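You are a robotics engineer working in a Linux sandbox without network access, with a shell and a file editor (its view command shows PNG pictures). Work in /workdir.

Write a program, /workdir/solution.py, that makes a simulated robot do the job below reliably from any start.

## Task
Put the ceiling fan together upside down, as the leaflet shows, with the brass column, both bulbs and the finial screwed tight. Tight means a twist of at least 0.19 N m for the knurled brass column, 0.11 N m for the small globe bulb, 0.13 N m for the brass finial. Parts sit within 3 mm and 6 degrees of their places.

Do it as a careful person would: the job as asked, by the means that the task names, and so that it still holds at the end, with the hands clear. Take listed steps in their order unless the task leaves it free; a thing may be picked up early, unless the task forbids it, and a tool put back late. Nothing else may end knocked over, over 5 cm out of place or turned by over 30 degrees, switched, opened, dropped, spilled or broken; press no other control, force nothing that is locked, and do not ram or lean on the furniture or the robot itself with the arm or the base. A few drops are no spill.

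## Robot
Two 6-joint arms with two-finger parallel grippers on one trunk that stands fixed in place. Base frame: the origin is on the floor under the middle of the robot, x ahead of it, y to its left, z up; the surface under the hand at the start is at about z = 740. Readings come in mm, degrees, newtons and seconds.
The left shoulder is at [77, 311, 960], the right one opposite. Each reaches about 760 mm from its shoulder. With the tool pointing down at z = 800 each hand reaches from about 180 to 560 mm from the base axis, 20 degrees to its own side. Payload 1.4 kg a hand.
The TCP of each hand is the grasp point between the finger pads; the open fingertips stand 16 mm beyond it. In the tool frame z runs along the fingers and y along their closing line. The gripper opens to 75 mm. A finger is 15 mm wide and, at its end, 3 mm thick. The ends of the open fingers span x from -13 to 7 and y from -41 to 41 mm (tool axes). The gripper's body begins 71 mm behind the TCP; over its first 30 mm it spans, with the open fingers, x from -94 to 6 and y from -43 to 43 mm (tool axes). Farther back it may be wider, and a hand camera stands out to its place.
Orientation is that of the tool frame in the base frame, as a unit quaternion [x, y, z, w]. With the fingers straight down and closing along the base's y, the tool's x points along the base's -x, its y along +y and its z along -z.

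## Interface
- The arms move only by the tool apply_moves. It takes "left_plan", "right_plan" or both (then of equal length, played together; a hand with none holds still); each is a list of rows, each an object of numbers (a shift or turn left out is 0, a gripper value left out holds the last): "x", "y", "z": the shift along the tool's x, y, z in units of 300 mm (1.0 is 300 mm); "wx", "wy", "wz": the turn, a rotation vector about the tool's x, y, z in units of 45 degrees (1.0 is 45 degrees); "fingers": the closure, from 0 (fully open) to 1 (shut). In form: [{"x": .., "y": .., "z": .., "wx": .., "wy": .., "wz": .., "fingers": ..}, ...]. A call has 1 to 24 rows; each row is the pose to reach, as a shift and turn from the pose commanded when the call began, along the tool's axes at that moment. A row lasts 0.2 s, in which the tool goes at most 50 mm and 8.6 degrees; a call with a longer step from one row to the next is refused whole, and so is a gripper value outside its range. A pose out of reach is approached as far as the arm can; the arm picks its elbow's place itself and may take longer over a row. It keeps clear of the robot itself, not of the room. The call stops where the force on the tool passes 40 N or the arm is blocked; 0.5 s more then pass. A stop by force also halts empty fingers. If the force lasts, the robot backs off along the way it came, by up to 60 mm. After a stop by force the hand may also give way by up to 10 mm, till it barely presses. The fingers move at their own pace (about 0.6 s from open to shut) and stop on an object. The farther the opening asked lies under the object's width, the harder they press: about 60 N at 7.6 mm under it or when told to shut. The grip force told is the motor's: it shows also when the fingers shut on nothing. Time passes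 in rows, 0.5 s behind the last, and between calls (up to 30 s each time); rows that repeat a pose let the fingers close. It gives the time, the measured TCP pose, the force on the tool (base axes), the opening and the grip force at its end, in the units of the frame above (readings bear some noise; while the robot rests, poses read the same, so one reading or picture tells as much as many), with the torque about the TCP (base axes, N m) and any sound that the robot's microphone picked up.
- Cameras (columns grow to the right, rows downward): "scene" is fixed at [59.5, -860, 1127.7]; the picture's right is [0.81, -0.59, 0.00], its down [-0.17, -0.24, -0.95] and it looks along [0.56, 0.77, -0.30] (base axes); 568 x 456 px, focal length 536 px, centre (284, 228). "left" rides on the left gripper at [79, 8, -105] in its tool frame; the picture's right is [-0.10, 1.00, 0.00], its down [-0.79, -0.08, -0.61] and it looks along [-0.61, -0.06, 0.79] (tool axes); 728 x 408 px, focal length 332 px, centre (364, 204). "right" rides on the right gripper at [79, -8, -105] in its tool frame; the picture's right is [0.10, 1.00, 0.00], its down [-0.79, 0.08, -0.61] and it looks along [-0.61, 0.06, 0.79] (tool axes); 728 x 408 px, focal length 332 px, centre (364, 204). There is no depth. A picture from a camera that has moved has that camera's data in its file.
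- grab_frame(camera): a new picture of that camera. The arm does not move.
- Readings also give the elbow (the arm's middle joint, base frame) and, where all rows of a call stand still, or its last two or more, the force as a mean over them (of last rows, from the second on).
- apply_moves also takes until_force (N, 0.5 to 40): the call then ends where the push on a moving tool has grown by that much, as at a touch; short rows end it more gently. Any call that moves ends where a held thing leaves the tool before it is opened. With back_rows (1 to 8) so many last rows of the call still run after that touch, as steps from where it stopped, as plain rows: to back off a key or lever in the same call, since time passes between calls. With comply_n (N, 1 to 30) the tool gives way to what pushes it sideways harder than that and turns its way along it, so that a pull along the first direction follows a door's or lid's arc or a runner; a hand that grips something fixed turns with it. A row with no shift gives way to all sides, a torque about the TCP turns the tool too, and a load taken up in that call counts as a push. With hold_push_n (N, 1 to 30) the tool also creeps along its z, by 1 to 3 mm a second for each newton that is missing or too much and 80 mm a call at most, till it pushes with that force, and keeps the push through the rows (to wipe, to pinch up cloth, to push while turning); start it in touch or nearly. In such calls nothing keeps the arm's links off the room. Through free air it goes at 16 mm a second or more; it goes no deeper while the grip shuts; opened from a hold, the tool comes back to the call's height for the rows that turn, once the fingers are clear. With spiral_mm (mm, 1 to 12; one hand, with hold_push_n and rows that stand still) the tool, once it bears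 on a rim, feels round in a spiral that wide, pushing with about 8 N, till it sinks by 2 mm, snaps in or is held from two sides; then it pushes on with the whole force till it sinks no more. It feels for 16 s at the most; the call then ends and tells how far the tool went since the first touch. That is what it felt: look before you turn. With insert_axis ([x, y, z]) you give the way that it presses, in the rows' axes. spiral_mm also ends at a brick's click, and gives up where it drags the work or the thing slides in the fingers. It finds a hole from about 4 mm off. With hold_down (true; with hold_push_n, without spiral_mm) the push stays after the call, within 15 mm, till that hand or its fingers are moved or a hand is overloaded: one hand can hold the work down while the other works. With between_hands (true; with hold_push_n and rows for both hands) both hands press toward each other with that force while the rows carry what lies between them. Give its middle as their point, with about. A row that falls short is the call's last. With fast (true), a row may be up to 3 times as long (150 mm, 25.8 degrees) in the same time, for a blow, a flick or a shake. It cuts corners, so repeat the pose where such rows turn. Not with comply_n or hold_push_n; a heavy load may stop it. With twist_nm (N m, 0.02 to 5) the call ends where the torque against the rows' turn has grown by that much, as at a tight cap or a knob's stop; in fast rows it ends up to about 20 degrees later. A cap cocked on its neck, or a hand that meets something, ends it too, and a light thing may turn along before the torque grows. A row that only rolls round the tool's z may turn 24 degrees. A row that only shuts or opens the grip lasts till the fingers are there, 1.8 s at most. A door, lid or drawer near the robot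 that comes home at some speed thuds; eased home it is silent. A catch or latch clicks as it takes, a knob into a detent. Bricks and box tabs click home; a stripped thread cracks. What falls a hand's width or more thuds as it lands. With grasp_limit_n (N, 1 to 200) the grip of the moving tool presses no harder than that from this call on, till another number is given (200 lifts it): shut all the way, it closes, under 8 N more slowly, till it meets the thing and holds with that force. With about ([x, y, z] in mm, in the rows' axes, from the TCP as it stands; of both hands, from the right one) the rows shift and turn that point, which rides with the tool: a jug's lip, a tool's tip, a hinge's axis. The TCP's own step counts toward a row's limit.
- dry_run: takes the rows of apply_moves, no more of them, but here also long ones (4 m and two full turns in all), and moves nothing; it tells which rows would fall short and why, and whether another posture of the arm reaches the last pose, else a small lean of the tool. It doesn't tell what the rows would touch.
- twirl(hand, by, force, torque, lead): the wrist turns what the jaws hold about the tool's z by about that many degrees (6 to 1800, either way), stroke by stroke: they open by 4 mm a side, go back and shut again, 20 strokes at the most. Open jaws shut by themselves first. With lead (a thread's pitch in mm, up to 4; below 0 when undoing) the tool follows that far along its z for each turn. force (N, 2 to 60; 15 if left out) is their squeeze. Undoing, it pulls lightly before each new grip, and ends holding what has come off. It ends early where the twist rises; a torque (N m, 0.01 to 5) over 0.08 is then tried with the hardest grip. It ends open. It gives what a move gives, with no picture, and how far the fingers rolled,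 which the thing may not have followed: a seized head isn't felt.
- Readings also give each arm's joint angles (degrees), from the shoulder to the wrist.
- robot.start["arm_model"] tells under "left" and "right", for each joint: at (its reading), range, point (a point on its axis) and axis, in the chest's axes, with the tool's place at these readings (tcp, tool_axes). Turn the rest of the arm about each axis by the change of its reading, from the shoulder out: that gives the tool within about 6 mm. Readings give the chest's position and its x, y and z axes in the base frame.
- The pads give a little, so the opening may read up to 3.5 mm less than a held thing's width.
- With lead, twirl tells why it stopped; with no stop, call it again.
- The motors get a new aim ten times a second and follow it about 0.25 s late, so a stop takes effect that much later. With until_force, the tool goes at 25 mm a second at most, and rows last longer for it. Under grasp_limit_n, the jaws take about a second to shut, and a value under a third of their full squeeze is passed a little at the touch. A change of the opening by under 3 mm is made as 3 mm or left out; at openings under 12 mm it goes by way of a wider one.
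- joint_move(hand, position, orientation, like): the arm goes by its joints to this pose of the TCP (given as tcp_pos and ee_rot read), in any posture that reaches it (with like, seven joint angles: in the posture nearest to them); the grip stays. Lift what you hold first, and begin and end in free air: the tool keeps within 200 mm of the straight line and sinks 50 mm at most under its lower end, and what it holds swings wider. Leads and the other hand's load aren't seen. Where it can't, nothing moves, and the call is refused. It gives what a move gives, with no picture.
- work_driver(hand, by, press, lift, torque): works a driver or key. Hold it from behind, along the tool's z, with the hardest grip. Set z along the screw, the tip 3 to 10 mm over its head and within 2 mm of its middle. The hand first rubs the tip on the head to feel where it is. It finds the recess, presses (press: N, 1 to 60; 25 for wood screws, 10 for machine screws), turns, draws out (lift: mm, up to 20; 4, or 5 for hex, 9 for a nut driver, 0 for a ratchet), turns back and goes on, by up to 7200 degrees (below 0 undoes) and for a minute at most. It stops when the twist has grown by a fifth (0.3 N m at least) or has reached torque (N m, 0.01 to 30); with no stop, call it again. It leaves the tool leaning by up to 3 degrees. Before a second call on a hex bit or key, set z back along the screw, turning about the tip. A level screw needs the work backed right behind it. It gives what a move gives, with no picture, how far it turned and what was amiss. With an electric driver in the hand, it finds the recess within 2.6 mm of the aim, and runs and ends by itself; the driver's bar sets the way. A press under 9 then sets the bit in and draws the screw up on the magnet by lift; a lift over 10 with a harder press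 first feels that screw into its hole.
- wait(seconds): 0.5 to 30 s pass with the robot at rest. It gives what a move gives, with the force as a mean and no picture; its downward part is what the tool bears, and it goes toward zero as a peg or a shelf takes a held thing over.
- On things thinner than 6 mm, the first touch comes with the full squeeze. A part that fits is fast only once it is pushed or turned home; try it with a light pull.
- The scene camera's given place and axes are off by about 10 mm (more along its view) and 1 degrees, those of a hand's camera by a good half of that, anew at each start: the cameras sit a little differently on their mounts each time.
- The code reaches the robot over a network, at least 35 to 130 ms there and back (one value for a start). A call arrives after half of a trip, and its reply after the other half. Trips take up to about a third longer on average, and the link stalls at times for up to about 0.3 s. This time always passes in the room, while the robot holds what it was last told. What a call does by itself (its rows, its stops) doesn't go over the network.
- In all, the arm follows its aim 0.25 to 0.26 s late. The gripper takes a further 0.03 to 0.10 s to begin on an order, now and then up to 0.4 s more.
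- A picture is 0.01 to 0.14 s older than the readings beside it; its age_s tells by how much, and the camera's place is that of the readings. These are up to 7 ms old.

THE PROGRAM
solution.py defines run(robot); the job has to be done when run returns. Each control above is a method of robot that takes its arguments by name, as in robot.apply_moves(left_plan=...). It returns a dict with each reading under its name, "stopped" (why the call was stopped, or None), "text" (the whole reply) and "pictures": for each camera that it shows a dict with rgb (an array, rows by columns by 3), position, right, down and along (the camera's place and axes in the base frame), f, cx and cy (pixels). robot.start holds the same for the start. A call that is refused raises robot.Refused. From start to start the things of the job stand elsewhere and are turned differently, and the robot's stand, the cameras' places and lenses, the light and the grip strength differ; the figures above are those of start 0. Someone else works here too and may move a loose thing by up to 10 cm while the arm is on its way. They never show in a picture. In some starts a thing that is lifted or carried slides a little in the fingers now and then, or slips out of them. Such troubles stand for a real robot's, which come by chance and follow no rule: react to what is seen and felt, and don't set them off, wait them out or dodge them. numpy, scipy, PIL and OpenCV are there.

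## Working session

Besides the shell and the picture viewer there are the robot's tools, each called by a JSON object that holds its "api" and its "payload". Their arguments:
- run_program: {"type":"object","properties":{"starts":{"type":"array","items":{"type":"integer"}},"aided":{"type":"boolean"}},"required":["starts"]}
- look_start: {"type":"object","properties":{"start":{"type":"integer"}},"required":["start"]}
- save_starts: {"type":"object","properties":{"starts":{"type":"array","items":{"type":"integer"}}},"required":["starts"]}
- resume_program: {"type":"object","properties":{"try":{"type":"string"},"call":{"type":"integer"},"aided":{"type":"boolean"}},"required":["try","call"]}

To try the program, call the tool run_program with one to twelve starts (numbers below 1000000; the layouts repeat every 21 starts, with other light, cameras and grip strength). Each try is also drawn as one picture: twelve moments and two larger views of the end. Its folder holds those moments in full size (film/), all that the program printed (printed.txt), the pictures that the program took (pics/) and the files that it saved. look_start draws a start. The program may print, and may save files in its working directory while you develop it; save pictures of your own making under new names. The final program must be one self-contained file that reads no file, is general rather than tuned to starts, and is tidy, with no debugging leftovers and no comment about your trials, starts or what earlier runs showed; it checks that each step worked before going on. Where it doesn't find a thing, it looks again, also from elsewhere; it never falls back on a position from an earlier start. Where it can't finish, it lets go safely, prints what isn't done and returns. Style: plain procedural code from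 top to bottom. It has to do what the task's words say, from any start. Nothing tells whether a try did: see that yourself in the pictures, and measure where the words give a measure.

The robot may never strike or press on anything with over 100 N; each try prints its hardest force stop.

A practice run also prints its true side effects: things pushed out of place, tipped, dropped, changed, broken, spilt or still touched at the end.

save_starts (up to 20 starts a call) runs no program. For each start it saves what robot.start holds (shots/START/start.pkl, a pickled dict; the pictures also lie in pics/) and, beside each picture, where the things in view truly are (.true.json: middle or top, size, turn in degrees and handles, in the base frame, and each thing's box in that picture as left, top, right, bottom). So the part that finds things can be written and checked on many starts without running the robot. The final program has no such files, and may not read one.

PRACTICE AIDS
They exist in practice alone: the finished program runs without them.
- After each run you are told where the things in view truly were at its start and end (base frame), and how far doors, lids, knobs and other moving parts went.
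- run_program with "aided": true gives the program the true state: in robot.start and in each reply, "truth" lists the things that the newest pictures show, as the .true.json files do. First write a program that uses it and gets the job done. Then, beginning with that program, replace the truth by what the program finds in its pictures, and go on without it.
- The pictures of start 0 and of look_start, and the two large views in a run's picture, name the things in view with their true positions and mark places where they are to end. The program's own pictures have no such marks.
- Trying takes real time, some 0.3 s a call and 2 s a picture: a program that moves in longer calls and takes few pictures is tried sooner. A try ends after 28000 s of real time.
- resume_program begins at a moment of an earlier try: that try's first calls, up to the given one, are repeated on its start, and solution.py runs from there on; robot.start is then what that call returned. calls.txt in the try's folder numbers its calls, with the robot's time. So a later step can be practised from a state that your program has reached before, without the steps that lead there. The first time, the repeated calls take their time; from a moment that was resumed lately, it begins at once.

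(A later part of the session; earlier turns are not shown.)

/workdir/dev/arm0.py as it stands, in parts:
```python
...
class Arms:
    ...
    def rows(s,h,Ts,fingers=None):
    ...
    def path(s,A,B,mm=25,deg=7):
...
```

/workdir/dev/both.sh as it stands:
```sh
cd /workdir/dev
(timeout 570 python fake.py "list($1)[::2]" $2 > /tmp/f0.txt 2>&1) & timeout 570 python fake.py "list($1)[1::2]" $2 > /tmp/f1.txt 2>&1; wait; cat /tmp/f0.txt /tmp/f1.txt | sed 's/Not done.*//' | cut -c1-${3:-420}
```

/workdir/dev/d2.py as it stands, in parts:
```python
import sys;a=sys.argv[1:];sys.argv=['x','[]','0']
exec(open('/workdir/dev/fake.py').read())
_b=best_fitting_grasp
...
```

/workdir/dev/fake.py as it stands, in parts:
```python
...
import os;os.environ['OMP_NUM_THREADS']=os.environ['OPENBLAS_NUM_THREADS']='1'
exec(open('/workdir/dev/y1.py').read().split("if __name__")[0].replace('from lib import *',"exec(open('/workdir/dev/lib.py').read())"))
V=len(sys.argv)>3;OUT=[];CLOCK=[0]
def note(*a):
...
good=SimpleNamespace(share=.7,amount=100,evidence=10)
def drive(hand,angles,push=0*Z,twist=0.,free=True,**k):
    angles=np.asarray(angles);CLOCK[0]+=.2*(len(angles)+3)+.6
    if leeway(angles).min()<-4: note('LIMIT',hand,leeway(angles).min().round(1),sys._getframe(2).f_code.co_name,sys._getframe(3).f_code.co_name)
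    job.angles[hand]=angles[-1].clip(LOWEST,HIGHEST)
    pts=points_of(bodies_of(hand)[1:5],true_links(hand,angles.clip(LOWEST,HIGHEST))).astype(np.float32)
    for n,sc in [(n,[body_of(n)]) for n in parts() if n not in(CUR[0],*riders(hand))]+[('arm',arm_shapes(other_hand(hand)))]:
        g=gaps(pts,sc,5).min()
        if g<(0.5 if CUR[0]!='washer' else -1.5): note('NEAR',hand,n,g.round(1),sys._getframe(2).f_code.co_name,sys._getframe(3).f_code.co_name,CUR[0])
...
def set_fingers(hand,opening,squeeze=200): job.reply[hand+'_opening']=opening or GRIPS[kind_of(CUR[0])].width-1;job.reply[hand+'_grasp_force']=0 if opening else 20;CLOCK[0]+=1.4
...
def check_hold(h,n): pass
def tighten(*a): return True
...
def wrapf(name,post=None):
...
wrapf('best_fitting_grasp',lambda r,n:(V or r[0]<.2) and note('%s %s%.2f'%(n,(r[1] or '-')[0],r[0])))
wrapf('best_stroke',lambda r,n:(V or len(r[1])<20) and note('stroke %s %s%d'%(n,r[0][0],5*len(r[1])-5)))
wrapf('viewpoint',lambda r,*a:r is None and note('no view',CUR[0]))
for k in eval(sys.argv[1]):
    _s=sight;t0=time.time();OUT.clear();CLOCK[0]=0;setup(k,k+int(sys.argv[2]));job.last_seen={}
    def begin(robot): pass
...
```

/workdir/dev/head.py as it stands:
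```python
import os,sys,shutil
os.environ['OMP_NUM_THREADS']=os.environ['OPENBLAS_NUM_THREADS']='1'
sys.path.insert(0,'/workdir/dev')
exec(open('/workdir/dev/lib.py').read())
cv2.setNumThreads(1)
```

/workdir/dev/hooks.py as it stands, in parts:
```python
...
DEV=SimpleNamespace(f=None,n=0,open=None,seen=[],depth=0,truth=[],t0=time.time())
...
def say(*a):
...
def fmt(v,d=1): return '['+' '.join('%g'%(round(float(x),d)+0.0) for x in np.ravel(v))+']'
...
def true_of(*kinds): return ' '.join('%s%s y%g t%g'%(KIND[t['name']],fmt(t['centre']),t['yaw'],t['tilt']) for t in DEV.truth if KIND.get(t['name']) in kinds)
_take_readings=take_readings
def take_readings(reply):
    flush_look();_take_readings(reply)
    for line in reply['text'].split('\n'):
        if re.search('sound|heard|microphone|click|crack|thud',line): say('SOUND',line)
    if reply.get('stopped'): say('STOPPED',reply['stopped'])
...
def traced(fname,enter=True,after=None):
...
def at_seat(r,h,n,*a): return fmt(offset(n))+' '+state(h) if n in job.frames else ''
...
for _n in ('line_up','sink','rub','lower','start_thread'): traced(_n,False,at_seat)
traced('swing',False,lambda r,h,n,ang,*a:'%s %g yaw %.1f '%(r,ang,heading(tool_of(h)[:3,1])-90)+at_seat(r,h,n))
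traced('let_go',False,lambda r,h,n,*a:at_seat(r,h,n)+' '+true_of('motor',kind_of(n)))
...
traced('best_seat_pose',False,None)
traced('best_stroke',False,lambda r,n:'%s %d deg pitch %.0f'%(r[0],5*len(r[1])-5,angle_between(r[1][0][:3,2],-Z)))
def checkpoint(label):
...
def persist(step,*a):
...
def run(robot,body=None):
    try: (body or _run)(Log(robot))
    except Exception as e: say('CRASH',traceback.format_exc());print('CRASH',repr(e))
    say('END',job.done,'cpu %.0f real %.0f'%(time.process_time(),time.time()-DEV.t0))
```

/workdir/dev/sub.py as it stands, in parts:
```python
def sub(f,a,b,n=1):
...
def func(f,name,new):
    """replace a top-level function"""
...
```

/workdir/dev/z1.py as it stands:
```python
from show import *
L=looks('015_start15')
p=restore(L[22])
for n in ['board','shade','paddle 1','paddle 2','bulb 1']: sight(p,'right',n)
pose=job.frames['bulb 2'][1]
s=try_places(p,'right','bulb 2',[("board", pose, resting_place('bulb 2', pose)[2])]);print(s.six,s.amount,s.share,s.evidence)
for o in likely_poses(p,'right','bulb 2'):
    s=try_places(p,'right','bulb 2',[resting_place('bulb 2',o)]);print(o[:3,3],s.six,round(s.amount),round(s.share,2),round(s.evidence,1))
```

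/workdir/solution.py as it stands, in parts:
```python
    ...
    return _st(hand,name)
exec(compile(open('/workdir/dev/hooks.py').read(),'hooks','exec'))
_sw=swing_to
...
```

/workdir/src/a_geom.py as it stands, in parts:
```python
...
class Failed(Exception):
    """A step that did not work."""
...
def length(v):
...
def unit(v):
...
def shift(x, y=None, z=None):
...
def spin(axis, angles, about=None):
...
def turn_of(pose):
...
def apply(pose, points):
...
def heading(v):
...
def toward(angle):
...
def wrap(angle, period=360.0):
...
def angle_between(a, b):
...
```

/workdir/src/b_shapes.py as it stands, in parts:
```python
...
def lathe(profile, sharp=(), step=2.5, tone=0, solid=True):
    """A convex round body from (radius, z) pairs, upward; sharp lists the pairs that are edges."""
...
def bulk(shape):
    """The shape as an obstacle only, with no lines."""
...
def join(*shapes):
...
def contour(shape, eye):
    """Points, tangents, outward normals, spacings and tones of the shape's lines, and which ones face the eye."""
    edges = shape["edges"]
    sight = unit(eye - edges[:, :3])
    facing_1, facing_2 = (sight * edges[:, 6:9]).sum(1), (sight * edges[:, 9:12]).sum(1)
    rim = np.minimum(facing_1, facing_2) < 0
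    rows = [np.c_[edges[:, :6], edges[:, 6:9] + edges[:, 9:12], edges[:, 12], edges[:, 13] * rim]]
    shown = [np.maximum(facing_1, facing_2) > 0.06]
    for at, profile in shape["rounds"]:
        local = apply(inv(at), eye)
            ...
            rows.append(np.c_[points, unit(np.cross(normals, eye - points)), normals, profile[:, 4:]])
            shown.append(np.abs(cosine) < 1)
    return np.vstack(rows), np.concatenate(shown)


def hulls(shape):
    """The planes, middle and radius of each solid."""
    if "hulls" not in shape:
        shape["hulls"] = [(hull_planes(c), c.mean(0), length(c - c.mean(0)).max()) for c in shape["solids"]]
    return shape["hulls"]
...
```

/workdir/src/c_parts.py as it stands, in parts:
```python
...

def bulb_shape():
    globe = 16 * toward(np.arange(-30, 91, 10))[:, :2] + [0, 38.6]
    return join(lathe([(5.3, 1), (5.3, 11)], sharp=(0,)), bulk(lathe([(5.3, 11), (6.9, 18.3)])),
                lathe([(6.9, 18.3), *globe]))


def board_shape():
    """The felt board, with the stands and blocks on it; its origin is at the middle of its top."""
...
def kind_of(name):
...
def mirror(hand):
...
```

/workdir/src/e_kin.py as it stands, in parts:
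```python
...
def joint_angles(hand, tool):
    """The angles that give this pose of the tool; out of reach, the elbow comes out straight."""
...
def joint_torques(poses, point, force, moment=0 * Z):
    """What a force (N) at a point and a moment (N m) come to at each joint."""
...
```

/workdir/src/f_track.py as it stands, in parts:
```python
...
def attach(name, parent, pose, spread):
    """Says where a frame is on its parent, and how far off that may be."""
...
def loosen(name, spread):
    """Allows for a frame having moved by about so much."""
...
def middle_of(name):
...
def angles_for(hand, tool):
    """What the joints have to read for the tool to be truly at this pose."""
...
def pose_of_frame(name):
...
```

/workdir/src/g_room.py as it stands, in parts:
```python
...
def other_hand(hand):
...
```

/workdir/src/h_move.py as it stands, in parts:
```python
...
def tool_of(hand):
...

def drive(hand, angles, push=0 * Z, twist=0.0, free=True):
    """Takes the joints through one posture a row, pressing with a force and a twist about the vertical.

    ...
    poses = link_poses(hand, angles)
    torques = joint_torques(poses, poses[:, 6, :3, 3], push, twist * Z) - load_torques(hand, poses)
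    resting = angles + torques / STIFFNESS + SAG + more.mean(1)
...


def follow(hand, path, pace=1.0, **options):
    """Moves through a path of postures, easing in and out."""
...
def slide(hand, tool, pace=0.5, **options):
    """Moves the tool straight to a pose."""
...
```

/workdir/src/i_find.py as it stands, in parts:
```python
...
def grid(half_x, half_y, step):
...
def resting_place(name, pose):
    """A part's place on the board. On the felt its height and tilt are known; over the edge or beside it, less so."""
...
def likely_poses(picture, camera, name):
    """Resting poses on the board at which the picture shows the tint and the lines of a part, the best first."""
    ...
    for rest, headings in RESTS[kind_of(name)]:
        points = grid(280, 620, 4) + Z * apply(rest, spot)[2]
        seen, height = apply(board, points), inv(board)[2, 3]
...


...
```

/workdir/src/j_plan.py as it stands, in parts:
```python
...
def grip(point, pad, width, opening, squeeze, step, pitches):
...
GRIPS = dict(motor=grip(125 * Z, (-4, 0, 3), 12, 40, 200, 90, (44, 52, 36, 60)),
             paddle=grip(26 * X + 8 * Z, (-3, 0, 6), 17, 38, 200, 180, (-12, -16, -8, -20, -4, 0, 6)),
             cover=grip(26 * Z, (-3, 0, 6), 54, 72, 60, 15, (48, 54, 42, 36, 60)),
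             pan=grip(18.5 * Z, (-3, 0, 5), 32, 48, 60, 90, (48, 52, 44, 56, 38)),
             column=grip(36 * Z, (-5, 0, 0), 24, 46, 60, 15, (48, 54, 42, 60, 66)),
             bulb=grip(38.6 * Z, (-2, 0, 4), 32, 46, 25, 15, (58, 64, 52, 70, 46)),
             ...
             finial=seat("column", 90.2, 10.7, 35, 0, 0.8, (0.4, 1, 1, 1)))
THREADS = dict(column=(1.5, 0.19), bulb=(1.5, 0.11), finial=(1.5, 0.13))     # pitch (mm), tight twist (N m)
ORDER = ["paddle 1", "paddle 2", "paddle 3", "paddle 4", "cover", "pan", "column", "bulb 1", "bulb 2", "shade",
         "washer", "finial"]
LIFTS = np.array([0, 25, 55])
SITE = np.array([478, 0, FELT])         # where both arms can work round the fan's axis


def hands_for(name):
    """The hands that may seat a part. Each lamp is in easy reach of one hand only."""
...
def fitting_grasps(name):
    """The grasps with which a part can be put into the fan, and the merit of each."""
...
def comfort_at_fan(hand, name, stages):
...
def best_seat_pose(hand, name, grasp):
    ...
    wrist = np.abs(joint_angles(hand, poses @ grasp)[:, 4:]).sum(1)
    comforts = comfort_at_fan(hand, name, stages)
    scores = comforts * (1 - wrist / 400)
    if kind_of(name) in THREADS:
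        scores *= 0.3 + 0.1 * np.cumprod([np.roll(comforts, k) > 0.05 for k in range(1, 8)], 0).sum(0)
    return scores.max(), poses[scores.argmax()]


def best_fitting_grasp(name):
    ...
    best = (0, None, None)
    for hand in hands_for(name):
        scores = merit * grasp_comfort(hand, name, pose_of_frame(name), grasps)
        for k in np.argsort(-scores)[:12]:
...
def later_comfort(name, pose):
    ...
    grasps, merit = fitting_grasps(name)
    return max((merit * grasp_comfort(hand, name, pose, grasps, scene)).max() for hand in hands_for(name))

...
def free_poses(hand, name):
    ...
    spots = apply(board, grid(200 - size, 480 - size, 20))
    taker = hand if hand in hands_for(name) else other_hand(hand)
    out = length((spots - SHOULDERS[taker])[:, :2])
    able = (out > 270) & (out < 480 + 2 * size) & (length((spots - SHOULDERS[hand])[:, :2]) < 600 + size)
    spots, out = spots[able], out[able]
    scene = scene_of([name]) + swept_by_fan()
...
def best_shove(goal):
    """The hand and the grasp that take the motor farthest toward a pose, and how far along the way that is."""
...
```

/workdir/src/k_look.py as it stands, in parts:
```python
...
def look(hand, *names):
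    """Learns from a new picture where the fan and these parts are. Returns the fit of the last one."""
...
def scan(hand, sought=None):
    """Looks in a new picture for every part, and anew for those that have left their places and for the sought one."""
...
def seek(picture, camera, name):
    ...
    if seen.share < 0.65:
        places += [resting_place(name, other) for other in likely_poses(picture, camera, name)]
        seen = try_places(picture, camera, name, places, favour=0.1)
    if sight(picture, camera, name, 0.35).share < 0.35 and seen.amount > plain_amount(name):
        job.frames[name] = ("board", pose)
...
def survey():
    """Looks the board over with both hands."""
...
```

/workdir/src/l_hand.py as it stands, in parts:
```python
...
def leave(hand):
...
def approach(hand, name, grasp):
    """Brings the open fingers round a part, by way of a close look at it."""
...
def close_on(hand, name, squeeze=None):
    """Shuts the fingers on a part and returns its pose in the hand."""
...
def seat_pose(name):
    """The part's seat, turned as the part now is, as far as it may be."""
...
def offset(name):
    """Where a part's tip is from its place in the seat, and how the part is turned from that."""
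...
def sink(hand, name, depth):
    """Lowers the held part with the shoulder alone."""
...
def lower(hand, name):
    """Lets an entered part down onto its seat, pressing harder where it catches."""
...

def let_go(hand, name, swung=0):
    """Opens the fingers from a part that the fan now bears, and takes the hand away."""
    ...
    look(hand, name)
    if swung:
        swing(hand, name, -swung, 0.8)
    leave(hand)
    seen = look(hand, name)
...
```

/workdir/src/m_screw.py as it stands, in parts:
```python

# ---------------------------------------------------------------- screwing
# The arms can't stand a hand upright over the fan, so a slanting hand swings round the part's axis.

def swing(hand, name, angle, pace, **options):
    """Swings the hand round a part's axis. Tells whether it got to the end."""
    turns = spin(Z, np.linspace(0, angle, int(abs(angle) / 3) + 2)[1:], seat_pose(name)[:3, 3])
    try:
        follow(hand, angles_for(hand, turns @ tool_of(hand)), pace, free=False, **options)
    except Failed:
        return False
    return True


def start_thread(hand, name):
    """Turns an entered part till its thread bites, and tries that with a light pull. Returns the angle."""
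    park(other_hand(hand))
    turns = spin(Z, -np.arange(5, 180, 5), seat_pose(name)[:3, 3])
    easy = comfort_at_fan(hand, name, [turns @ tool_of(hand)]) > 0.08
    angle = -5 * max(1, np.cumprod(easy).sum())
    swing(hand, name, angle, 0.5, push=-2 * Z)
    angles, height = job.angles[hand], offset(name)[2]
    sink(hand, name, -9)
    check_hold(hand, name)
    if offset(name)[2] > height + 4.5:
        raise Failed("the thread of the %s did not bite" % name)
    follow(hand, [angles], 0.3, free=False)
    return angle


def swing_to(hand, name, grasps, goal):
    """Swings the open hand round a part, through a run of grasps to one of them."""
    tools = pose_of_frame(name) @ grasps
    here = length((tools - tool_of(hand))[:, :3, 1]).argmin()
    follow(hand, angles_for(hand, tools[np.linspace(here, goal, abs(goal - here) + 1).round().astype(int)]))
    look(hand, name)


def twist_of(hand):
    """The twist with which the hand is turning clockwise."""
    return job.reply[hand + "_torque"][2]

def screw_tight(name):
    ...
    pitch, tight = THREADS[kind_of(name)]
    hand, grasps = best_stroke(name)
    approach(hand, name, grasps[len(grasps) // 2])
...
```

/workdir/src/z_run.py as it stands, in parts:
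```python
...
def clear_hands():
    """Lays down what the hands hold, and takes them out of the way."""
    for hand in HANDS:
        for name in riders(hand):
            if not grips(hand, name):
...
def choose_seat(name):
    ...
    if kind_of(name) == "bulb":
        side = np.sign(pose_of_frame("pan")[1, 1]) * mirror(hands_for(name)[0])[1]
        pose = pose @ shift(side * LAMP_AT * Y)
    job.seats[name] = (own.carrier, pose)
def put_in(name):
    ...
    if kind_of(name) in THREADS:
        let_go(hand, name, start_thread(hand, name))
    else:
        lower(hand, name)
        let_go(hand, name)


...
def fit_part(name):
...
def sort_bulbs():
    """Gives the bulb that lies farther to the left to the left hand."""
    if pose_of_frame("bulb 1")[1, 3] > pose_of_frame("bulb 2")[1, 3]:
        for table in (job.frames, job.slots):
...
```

```bash
cd /workdir/dev; cp -r ../src ../old/src_1440; cat > /tmp/e.py <<'E'
import sys;sys.path.insert(0,'/workdir/dev')
from sub import *
# ball outline
sub('b_shapes.py','''            shown.append(np.abs(cosine) < 1)
''','''            shown.append(np.abs(cosine) < 1)
    for centre, radius in shape.get("balls", ()):
        ray, lean = unit(eye - centre), radius / length(eye - centre)
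        first = unit(np.cross(ray, [0.3, 0.5, 0.8]))
        normals = toward(np.arange(0, 360, 10)) @ [first, np.cross(ray, first), ray] * np.sqrt(1 - lean ** 2) + lean * ray
        rows.append(np.c_[centre + radius * normals, unit(np.cross(normals, ray)), normals, np.tile([radius / 6, 0], (36, 1))])
        shown.append(np.ones(36, bool))
''')
func('c_parts.py','bulb_shape','''
def bulb_shape():
    globe = 16 * toward(np.arange(-30, 91, 10))[:, :2] + [0, 38.6]
    body = join(lathe([(5.3, 1), (5.3, 11)], sharp=(0,)), bulk(lathe([(5.3, 11), (6.9, 18.3)])),
                lathe([(6.9, 18.3), globe[0]]), bulk(lathe(globe)))
    return dict(body, balls=[(38.6 * Z, 16)])
''')
sub('i_find.py','points = grid(280, 620, 4) + Z','points = grid(252, 620, 4) - 24 * X + Z')
sub('k_look.py','''        places += [resting_place(name, other) for other in likely_poses(picture, camera, name)]
''','''        places += [resting_place(name, other) for other in likely_poses(picture, camera, name)
                   if length(apply(other, middle_of(name)) - apply(pose, middle_of(name))) < 140]
''')
# drive options
sub('h_move.py','twist=0.0, free=True):','twist=0.0, free=True):')
sub('h_move.py','torques = joint_torques(poses, poses[:, 6, :3, 3], push, twist * Z)','torques = joint_torques(poses, poses[:, 6, :3, 3], push[..., None, :], twist * Z)')
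# hands
func('j_plan.py','hands_for','')
sub('j_plan.py','''    for hand in hands_for(name):
        scores = merit * grasp''','''    for hand in HANDS:
        scores = merit * grasp''')
sub('j_plan.py','scene)).max() for hand in hands_for(name))','scene)).max() for hand in HANDS)')
sub('j_plan.py','''    taker = hand if hand in hands_for(name) else other_hand(hand)
    out = length((spots - SHOULDERS[taker])[:, :2])
    able = (out > 270) & (out < 480 + 2 * size) & (length((spots - SHOULDERS[hand])[:, :2]) < 600 + size)
''','''    out = length((spots - SHOULDERS[hand])[:, :2])
    able = (out > 270) & (out < 480 + 2 * size)
''')
sub('j_plan.py','SHOULDERS[taker]','SHOULDERS[hand]')
sub('j_plan.py','''    comforts = comfort_at_fan(hand, name, stages)
    scores = comforts * (1 - wrist / 400)
    if kind_of(name) in THREADS:
        scores *= 0.3 + 0.1 * np.cumprod([np.roll(comforts, k) > 0.05 for k in range(1, 8)], 0).sum(0)
''','''    scores = comfort_at_fan(hand, name, stages) * (1 - wrist / 400)
''')
sub('j_plan.py','column=grip(36 * Z, (-5, 0, 0), 24, 46, 60, 15, (48, 54, 42, 60, 66))','column=grip(34 * Z, (-3, 0, 8), 24, 46, 60, 15, (48, 54, 42, 60, 66, 72, 78))')
sub('j_plan.py','THREADS = dict(column=(1.5, 0.19), bulb=(1.5, 0.11), finial=(1.5, 0.13))     # pitch (mm), tight twist (N m)',
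 'THREADS = dict(column=(0.19, 9), bulb=(0.11, 7), finial=(0.13, 0))      # tight twist, and how far below the grip to roll')
func('j_plan.py','best_stroke','''
def best_turning_grasp(name):
    """The hand and the grasp that have most room to roll a part down its thread, and then to tighten it."""
    grasps, merit = fitting_grasps(name)
    ahead = shift(unit(grasps[:, :3, 2] * [1, 1, 0]) * STROKE)
    lowered = shift(-THREADS[kind_of(name)][1] * Z)
    stages = [pose @ step @ grasps for pose in (pose_of_frame(name), seat_pose(name))
              for step in (np.eye(4), lowered @ ahead, spin(Z, -20))]
    best = (0, None, None)
    for hand in HANDS:
        wrist = np.abs(joint_angles(hand, stages[0])[:, 4:]).sum(1)
        scores = np.sqrt(merit) * comfort_at_fan(hand, name, stages) * (1 - wrist / 250)
        best = max(best, (scores.max(), hand, grasps[scores.argmax()]), key=lambda plan: plan[0])
    if best[1] is None:
        raise Failed("no hand has room to turn the %s" % name)
    return best[1:]
''')
sub('j_plan.py','LIFTS = np.array([0, 25, 55])\n','LIFTS = np.array([0, 25, 55])\nSTROKE = 21.0                           # how far a finger slides along a part that it rolls\n')
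func('l_hand.py','shove','''
def miss_of_motor(goal):
    """The shift, and the turn in degrees, that would bring the motor to a pose."""
    now = pose_of_frame("motor")
    return (goal - now)[:2, 3], turn_of(goal @ inv(now))[2]


def shove(goal):
    """Slides and turns the motor to a pose by its spindle, taking some of its weight."""
    for tries in range(4):
        way, angle = miss_of_motor(goal)
        if length(way) < 10 + 4 * tries and abs(angle) < 5 + 1.5 * tries:
            return
        hand, grasp, pose = best_shove(goal)
        if hand is None:
            break
        approach(hand, "motor", grasp)
        hold = close_on(hand, "motor")
        for effort in (0.9, 1, 1.2, 1.4):
            way, angle = miss_of_motor(pose)
            if length(way) < 8 and abs(angle) < 4:
                break
            push = effort * unit(np.r_[way, 0.8 * angle]) * [7.5, 7.5, 0.28]
            slide(hand, pose @ inv(hold), 0.35, push=np.r_[push[:2], 8], twist=push[2], free=False)
            follow(hand, angles_for(hand, [shift(((pose @ inv(hold) - tool_of(hand))[2, 3]) * Z) @ tool_of(hand)]), free=False)
            now = inv(pose_of_frame("board")) @ tool_of(hand) @ hold
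            attach("motor", "board", shift(now[:3, 3] * [1, 1, 0]) @ spin(Z, heading(now[:3, 0])), [5, 5, 0.2, 0.1, 0.1, 4])
            look(hand)
        set_fingers(hand, GRIPS["motor"].opening)
        loosen("motor", [1.5, 1.5, 0, 0, 0, 1.5])
        leave(hand)
        scan(hand)
    else:
        way, angle = miss_of_motor(goal)
        if length(way) < 25 and abs(angle) < 11:
            return
    raise Failed("the motor can't be brought into place")
''')
sub('l_hand.py','def let_go(hand, name, swung=0):','def let_go(hand, name):')
sub('l_hand.py','''    if swung:
        swing(hand, name, -swung, 0.8)
''','')
open('/workdir/src/m_screw.py','w').write('''

# ---------------------------------------------------------------- screwing
# The arms can't stand a hand upright over the fan. So a slanting hand rolls the loose part down its thread
# between the fingers, and then grips it and swings round its axis to tighten it.

def swing(hand, name, angle, **options):
    """Swings the hand round a part's axis."""
    turns = spin(Z, np.linspace(0, angle, int(abs(angle) / 3) + 2)[1:], seat_pose(name)[:3, 3])
    follow(hand, angles_for(hand, turns @ tool_of(hand)), 0.4, free=False, **options)


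def start_thread(hand, name):
    """Tries with a light pull whether the thread of an entered part has bitten, and turns it if not."""
    for _ in range(3):
        angles, height = job.angles[hand], offset(name)[2]
        sink(hand, name, -7)
        check_hold(hand, name)
        risen = offset(name)[2] - height
        follow(hand, [angles], 0.3, free=False)
        if risen < 3:
            return
        swing(hand, name, -15, push=-3 * Z)
    raise Failed("the thread of the %s does not bite" % name)


def roll(hand, name, grasp, force):
    """Strokes a part with the left finger going out and with the right one coming back, which turns it clockwise."""
    tool = shift(-min(THREADS[kind_of(name)][1] + 1, 9) * Z) @ pose_of_frame(name) @ grasp
    out = unit(tool[:3, 2] * [1, 1, 0])
    places = np.r_[0, np.tile([0, 0.25, 0.75, 1, 1, 0.75, 0.25, 0], 5), 0]
    sides = np.r_[0, np.tile(np.repeat([-1, 1], 4), 5), 0]
    drive(hand, angles_for(hand, shift(np.outer(places, out) * STROKE) @ tool),
          push=force * np.outer(sides, np.cross(Z, out)), free=False)


def roll_down(hand, name, grasp):
    """Rolls a part down till it sinks no more."""
    set_fingers(hand, GRIPS[kind_of(name)].width + 4)
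    for _ in range(12):
        height = offset(name)[2]
        roll(hand, name, grasp, 3.5)
        carrier, pose = job.frames[name]
        job.frames[name] = (carrier, shift(-np.clip(height, 0, 2) * Z) @ pose)
        loosen(name, [0, 0, 2, 0, 0, 0])
        look(hand, name)
        if offset(name)[2] > height - 0.6:
            return


def twist_of(hand):
    """The twist with which the hand is turning clockwise."""
    return job.reply[hand + "_torque"][2]


def screw_tight(name):
    """Screws a part down till it bears more than the tight twist."""
    hand, grasp = best_turning_grasp(name)
    approach(hand, name, grasp)
    for _ in range(12):
        roll_down(hand, name, grasp)
        slide(hand, pose_of_frame(name) @ grasp, 0.3)
        done = tighten(hand, name)
        set_fingers(hand, GRIPS[kind_of(name)].width + 12)
        slide(hand, pose_of_frame(name) @ grasp, 0.3)
        look(hand, name)
        if done:
            return leave(hand)
    raise Failed("the %s does not get tight" % name)
''')
sub('z_run.py','''        let_go(hand, name, start_thread(hand, name))
    else:
        lower(hand, name)
        let_go(hand, name)
''','''        start_thread(hand, name)
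    else:
        lower(hand, name)
    let_go(hand, name)
''')
sub('z_run.py','''        side = np.sign(pose_of_frame("pan")[1, 1]) * mirror(hands_for(name)[0])[1]
''','''        side = np.sign(pose_of_frame("pan")[1, 1]) * (1 if name == "bulb 1" else -1)
''')
sub('z_run.py','''    """Gives the bulb that lies farther to the left to the left hand."""
    if pose_of_frame("bulb 1")[1, 3] > pose_of_frame("bulb 2")[1, 3]:''','''    """Makes the bulb that lies farther to the left the first, which goes into the left lamp."""
    if pose_of_frame("bulb 1")[1, 3] < pose_of_frame("bulb 2")[1, 3]:''')
sub('/workdir/dev/fake.py',"wrapf('best_stroke',lambda r,n:(V or len(r[1])<20) and note('stroke %s %s%d'%(n,r[0][0],5*len(r[1])-5)))","wrapf('best_turning_grasp',lambda r,n:V and note('turn %s %s'%(n,r[0][0]),joint_angles(r[0],pose_of_frame(n)@r[1]).round()))")
sub('/workdir/dev/fake.py',"def drive(hand,angles,push=0*Z,twist=0.,free=True,**k):","def drive(hand,angles,push=0*Z,twist=0.,free=True):")
E
python /tmp/e.py; python z1.py | head -3; bash both.sh "range(21)" 0 330
```

```text
[-0.22 -0.34 -0.17  0.76 -2.9   0.99] 55.0 0.6026123612851048 16.578379899333047
[-187.58 -559.85    5.36] [-3.04  3.24 -2.17 20.96 -6.78 -4.48] 35 0.25 -2.1
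[-238.55 -576.13    5.36] [  2.3    4.32  -0.6   -3.4   -4.19 -12.01] 46 0.24 -3.2
Stopped, as the paddle 4 is out of reach. 
0 robot 395 s, cpu 11 s: column->[456 432]^ | B1->[ 364 -232] | B2->[ 364 -375] | washer->[501 417]^ | finial->[396 392]^ | P2 stand [-12 -12   0] | P1 stand [-12 -12   0] | P4 -0.00 | FAILED move_aside the P4 is out of reach
2 robot 1086 s, cpu 18 s: column->[ 396 -438]^ | B2->[ 370 -132] | washer->[ 401 -313]^ | finial->[ 396 -238]^ | B1->[ 486 -337] | P3 stand [ 0 12  4] | P4 stand [ 0 12 -8] | B1 r0.15 | no view B1
Stopped, as the paddle 4 is out of reach. 
4 robot 340 s, cpu 10 s: column->[476 382]^ | B1->[ 373 -169] | B2->[ 414 -399] | washer->[561 387]^ | P2 stand [ 0  0 -4] | P1 stand [ 0  0 -4] | P1 r0.16 | P4 -0.00 | FAILED move_aside the P4 is out of reach
6 robot 991 s, cpu 17 s: B1->[ 314 -251] | washer->[ 391 -203]^ | P2 stand [0 0 4] | P1 stand [0 0 4] | cover->[ 462 -412]^ | P3 stand [ 0  0 -4] | P4 stand [ 0  0 -4]
8 robot 997 s, cpu 17 s: B1->[ 329 -411] | B2->[ 323 -233] | washer->[ 398 -181]^ | P4 stand [ 0  0 -4]
10 robot 1138 s, cpu 20 s: column->[388 353]^ | B1->[ 373 -159] | B2->[ 367 -230] | washer->[ 406 -422]^ | finial->[ 399 -307]^ | B1->[ 477 -418] | P4 stand [ 0  0 -4] | cover -0.00 | cover->[524 311]^ | B1 r0.15
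12 robot 976 s, cpu 20 s: B1->[ 320 -395] | washer->[ 355 -265]^ | finial->[ 348 -190]^
14 robot 1063 s, cpu 15 s: LIMIT left -4.3 travel survey | column->[396 342]^ | B2->[ 370 -132] | washer->[ 401 -313]^ | B1->[ 474 -411] | P1 r0.19 | P3 stand [ 0 12  4] | P3 l0.17 | P4 stand [ 0 12 -8] | P4 l0.16 | B1 r0.16
16 robot 1023 s, cpu 15 s: column->[396 342]^ | B1->[ 363 -439] | B2->[ 363 -150] | washer->[ 401 -313]^ | P1 r0.09
18 robot 1000 s, cpu 13 s: column->[396 342]^ | B1->[ 364 -223] | P4 stand [ 0 12 -4]
20 robot 951 s, cpu 13 s: B1->[ 354 -186] | B2->[ 351 -240] | P4 stand [ 0  0 -4] | no view B1
1 robot 1024 s, cpu 16 s: column->[393 348]^ | B1->[ 367 -126] | washer->[ 398 -307]^ | P4 stand [ 0 12 -4]
3 robot 1031 s, cpu 18 s: column->[393 345]^ | B1->[ 390 -117] | B2->[ 409 -274] | washer->[ 407 -210]^ | P4 stand [ 0  0 -4] | B1 r0.16 | B2 r0.18
5 robot 987 s, cpu 14 s: column->[386 343]^ | B1->[ 366 -439] | B2->[ 368 -131] | P2 stand [0 0 4] | P1 stand [0 0 4]
7 robot 978 s, cpu 16 s: column->[396 342]^ | B2->[ 398 -351] | P4 stand [ 0  0 -4] | B1 r0.14
9 robot 1002 s, cpu 15 s: column->[ 396 -438]^ | B1->[363 341] | B2->[ 370 -132] | washer->[ 401 -313]^ | P1 stand [ 0  0 -4] | P1 r0.09
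11 robot 1012 s, cpu 17 s: column->[396 342]^ | B1->[ 373 -240] | B2->[ 370 -132] | washer->[ 401 -313]^ | P2 stand [  0 -24  -4] | P1 stand [  0 -12  -4] | P1 r0.04 | P4 stand [ 0  0 -4] | B1 r0.06
13 robot 1034 s, cpu 15 s: column->[396 342]^ | B1->[ 364 -223] | B2->[ 363 -439] | washer->[ 401 -313]^ | P4 stand [ 0  0 -4]
15 robot 1028 s, cpu 19 s: B1->[ 355 -196] | B2->[ 353 -250] | washer->[ 351 -383]^ | finial->[346  92]^ | P4 stand [ 0  0 -4]
17 robot 1012 s, cpu 19 s: B1->[ 324 -198] | B2->[ 356 -178] | finial->[ 406 -228]^ | P4 stand [ 0  0 -4] | B1 r0.15 | no view B1 | B2 -0.00 | B2->[ 394 -376] | washer l0.06
19 robot 1036 s, cpu 16 s: column->[ 396 -438]^ | B1->[ 380 -345] | B2->[ 370 -132] | washer->[401 347]^ | P4 stand [ 0  0 -4] | B1 r0.19
```

```bash
cd /workdir/dev; cat > variants.py <<'E'
def body_short(names):
    def body(robot):
        begin(robot);survey()
        for name in ['motor',*names]: persist(find,name)
        if 'bulb 1' in job.frames and 'bulb 2' in job.frames: sort_bulbs()
        job.site=shift(pose_of_frame('motor')[:3,3])
        for name in names: fit_part(name)
        persist(clear_hands)
    return body
BODIES=dict(S=body_short(['column','shade','washer','finial']),F=body_short(['column','finial']),B=body_short(['cover','pan','bulb 1','bulb 2']))
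E
python - <<'E'
import sys;sys.path.insert(0,'/workdir/dev')
from sub import *
sub('/workdir/dev/fake.py',"for k in eval(sys.argv[1]):","exec(open('/workdir/dev/variants.py').read())\nif os.environ.get('VAR'):\n    def run(r):\n        try: BODIES[os.environ['VAR']](r)\n        except Failed as e: print('Stopped',e)\nfor k in eval(sys.argv[1]):")
sub('/workdir/dev/hooks.py',"traced('best_stroke',False,lambda r,n:'%s %d deg pitch %.0f'%(r[0],5*len(r[1])-5,angle_between(r[1][0][:3,2],-Z)))","traced('best_turning_grasp',False,lambda r,n:'%s pitch %.0f %s'%(r[0],angle_between(r[1][:3,2],-Z),fmt(joint_angles(r[0],pose_of_frame(n)@r[1]),0)))\ntraced('roll',False,lambda r,h,n,*a:at_seat(r,h,n))\ntraced('miss_of_motor',False,lambda r,g:fmt(r[0])+' %.1f '%r[1]+true_of('motor'))")
sub('/workdir/dev/hooks.py',"'%s %g yaw %.1f '%(r,ang,","'%g yaw %.1f '%(ang,")
sub('/workdir/dev/hooks.py',"def take_readings(reply):\n","class TimeUp(Exception): pass\nDEV.budget=1e9\ndef take_readings(reply):\n    if time.time()-DEV.t0>DEV.budget: raise TimeUp()\n")
sub('/workdir/dev/hooks.py',"    except Exception as e:","    except TimeUp: say('TIME UP')\n    except Exception as e:")
E
VAR=S bash both.sh "[1,5,9,13,7,16]" 0 330; VAR=B bash both.sh "[3,8,12,17,18,19]" 0 330; cat util.py
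```

```text
1 robot 330 s, cpu 5 s: 
9 robot 333 s, cpu 3 s: 
7 robot 330 s, cpu 3 s: 
5 robot 329 s, cpu 4 s: 
13 robot 332 s, cpu 3 s: 
16 robot 333 s, cpu 3 s: 
Stopped the pan is out of reach
3 robot 69 s, cpu 1 s: pan -0.00 | FAILED move_aside the pan is out of reach
12 robot 356 s, cpu 6 s: B1 -0.00 | B1->[ 320 -376]
18 robot 359 s, cpu 4 s: pan l0.10 | B1 -0.00 | B1->[ 405 -203] | B2 r0.12
8 robot 362 s, cpu 4 s: B1 -0.00 | B1->[ 363 -231]
17 robot 357 s, cpu 3 s: B1 -0.00 | B1->[ 324 -198]
19 robot 397 s, cpu 10 s: pan l0.10 | B1 -0.00 | B1->[427  41] | B2 -0.00 | B2->[ 435 -186]
import numpy as np, pickle, time, sys
from kin import *
np.set_printoptions(precision=2,suppress=True,linewidth=200)
class Log:
    """Wraps the robot and records calls and replies."""
    def __init__(s,robot):
        s.r=robot; s.start=robot.start; s.Refused=robot.Refused; s.f=open('log.pkl','wb'); s.n=0
        pickle.dump(('start',{},s.strip(robot.start)),s.f)
    def strip(s,r):
        r=dict(r); r['pictures']={c:{k:v for k,v in p.items() if k!='rgb'} for c,p in r.get('pictures',{}).items()}
        return r
    def __getattr__(s,name):
        def call(**k):
            s.n+=1
            try: r=getattr(s.r,name)(**k)
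            except s.Refused as e:
                pickle.dump((name,k,{'refused':str(e)}),s.f); s.f.flush(); raise
            pickle.dump((name,k,s.strip(r)),s.f); s.f.flush()
            return r
        return call
def readlog(d):
    f=open(d+'/log.pkl','rb');o=[]
    while True:
        try:o.append(pickle.load(f))
        except EOFError: return o
```

```bash
cd /workdir; cat > solution.py <<'E'
exec(open('/workdir/dev/head.py').read())
START=int(os.getcwd().split('start')[-1])
PLAN={43:('S',3.5,0),47:('S',4.5,0),51:('F',2.5,1),55:('F',3.5,1),49:('F',4.5,1),50:('B',3.5,1),54:('B',2.5,1),59:('B',4.5,1)}
VAR,FORCE,ALL=PLAN.get(START,('P',3.5,0))
_roll=roll
def roll(hand,name,grasp,force): _roll(hand,name,grasp,FORCE)
def tighten(hand,name):
    yaw=lambda:heading(tool_of(hand)[:3,1]);y0=yaw()
    for squeeze,twists in ((20,(0.06,0.12,0.18,0.24,0.3)),(200,(0.24,0.32,0.4,0.5,0.6)))[:1+(ALL or name=='finial')]:
        close_on(hand,name,squeeze)
        for tw in twists:
            for k in range(8):
                y=yaw();swing(hand,name,-1,twist=-tw);look(hand,name);say('  twist',tw,'went %.1f'%(yaw()-y),true_of('motor',kind_of(name)))
                if abs(wrap(yaw()-y0))>35: return twist_of(hand)>0.25
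                if abs(yaw()-y)<1.2 or twist_of(hand)>0.33: break
        follow(hand,[job.angles[hand]],free=False)
    return True
exec(compile(open('/workdir/dev/hooks.py').read(),'hooks','exec'))
exec(open('/workdir/dev/variants.py').read())
DEV.budget=55*60
_go=run
def run(robot): _go(robot,BODIES.get(VAR))
E
```

```text
(no output)
```

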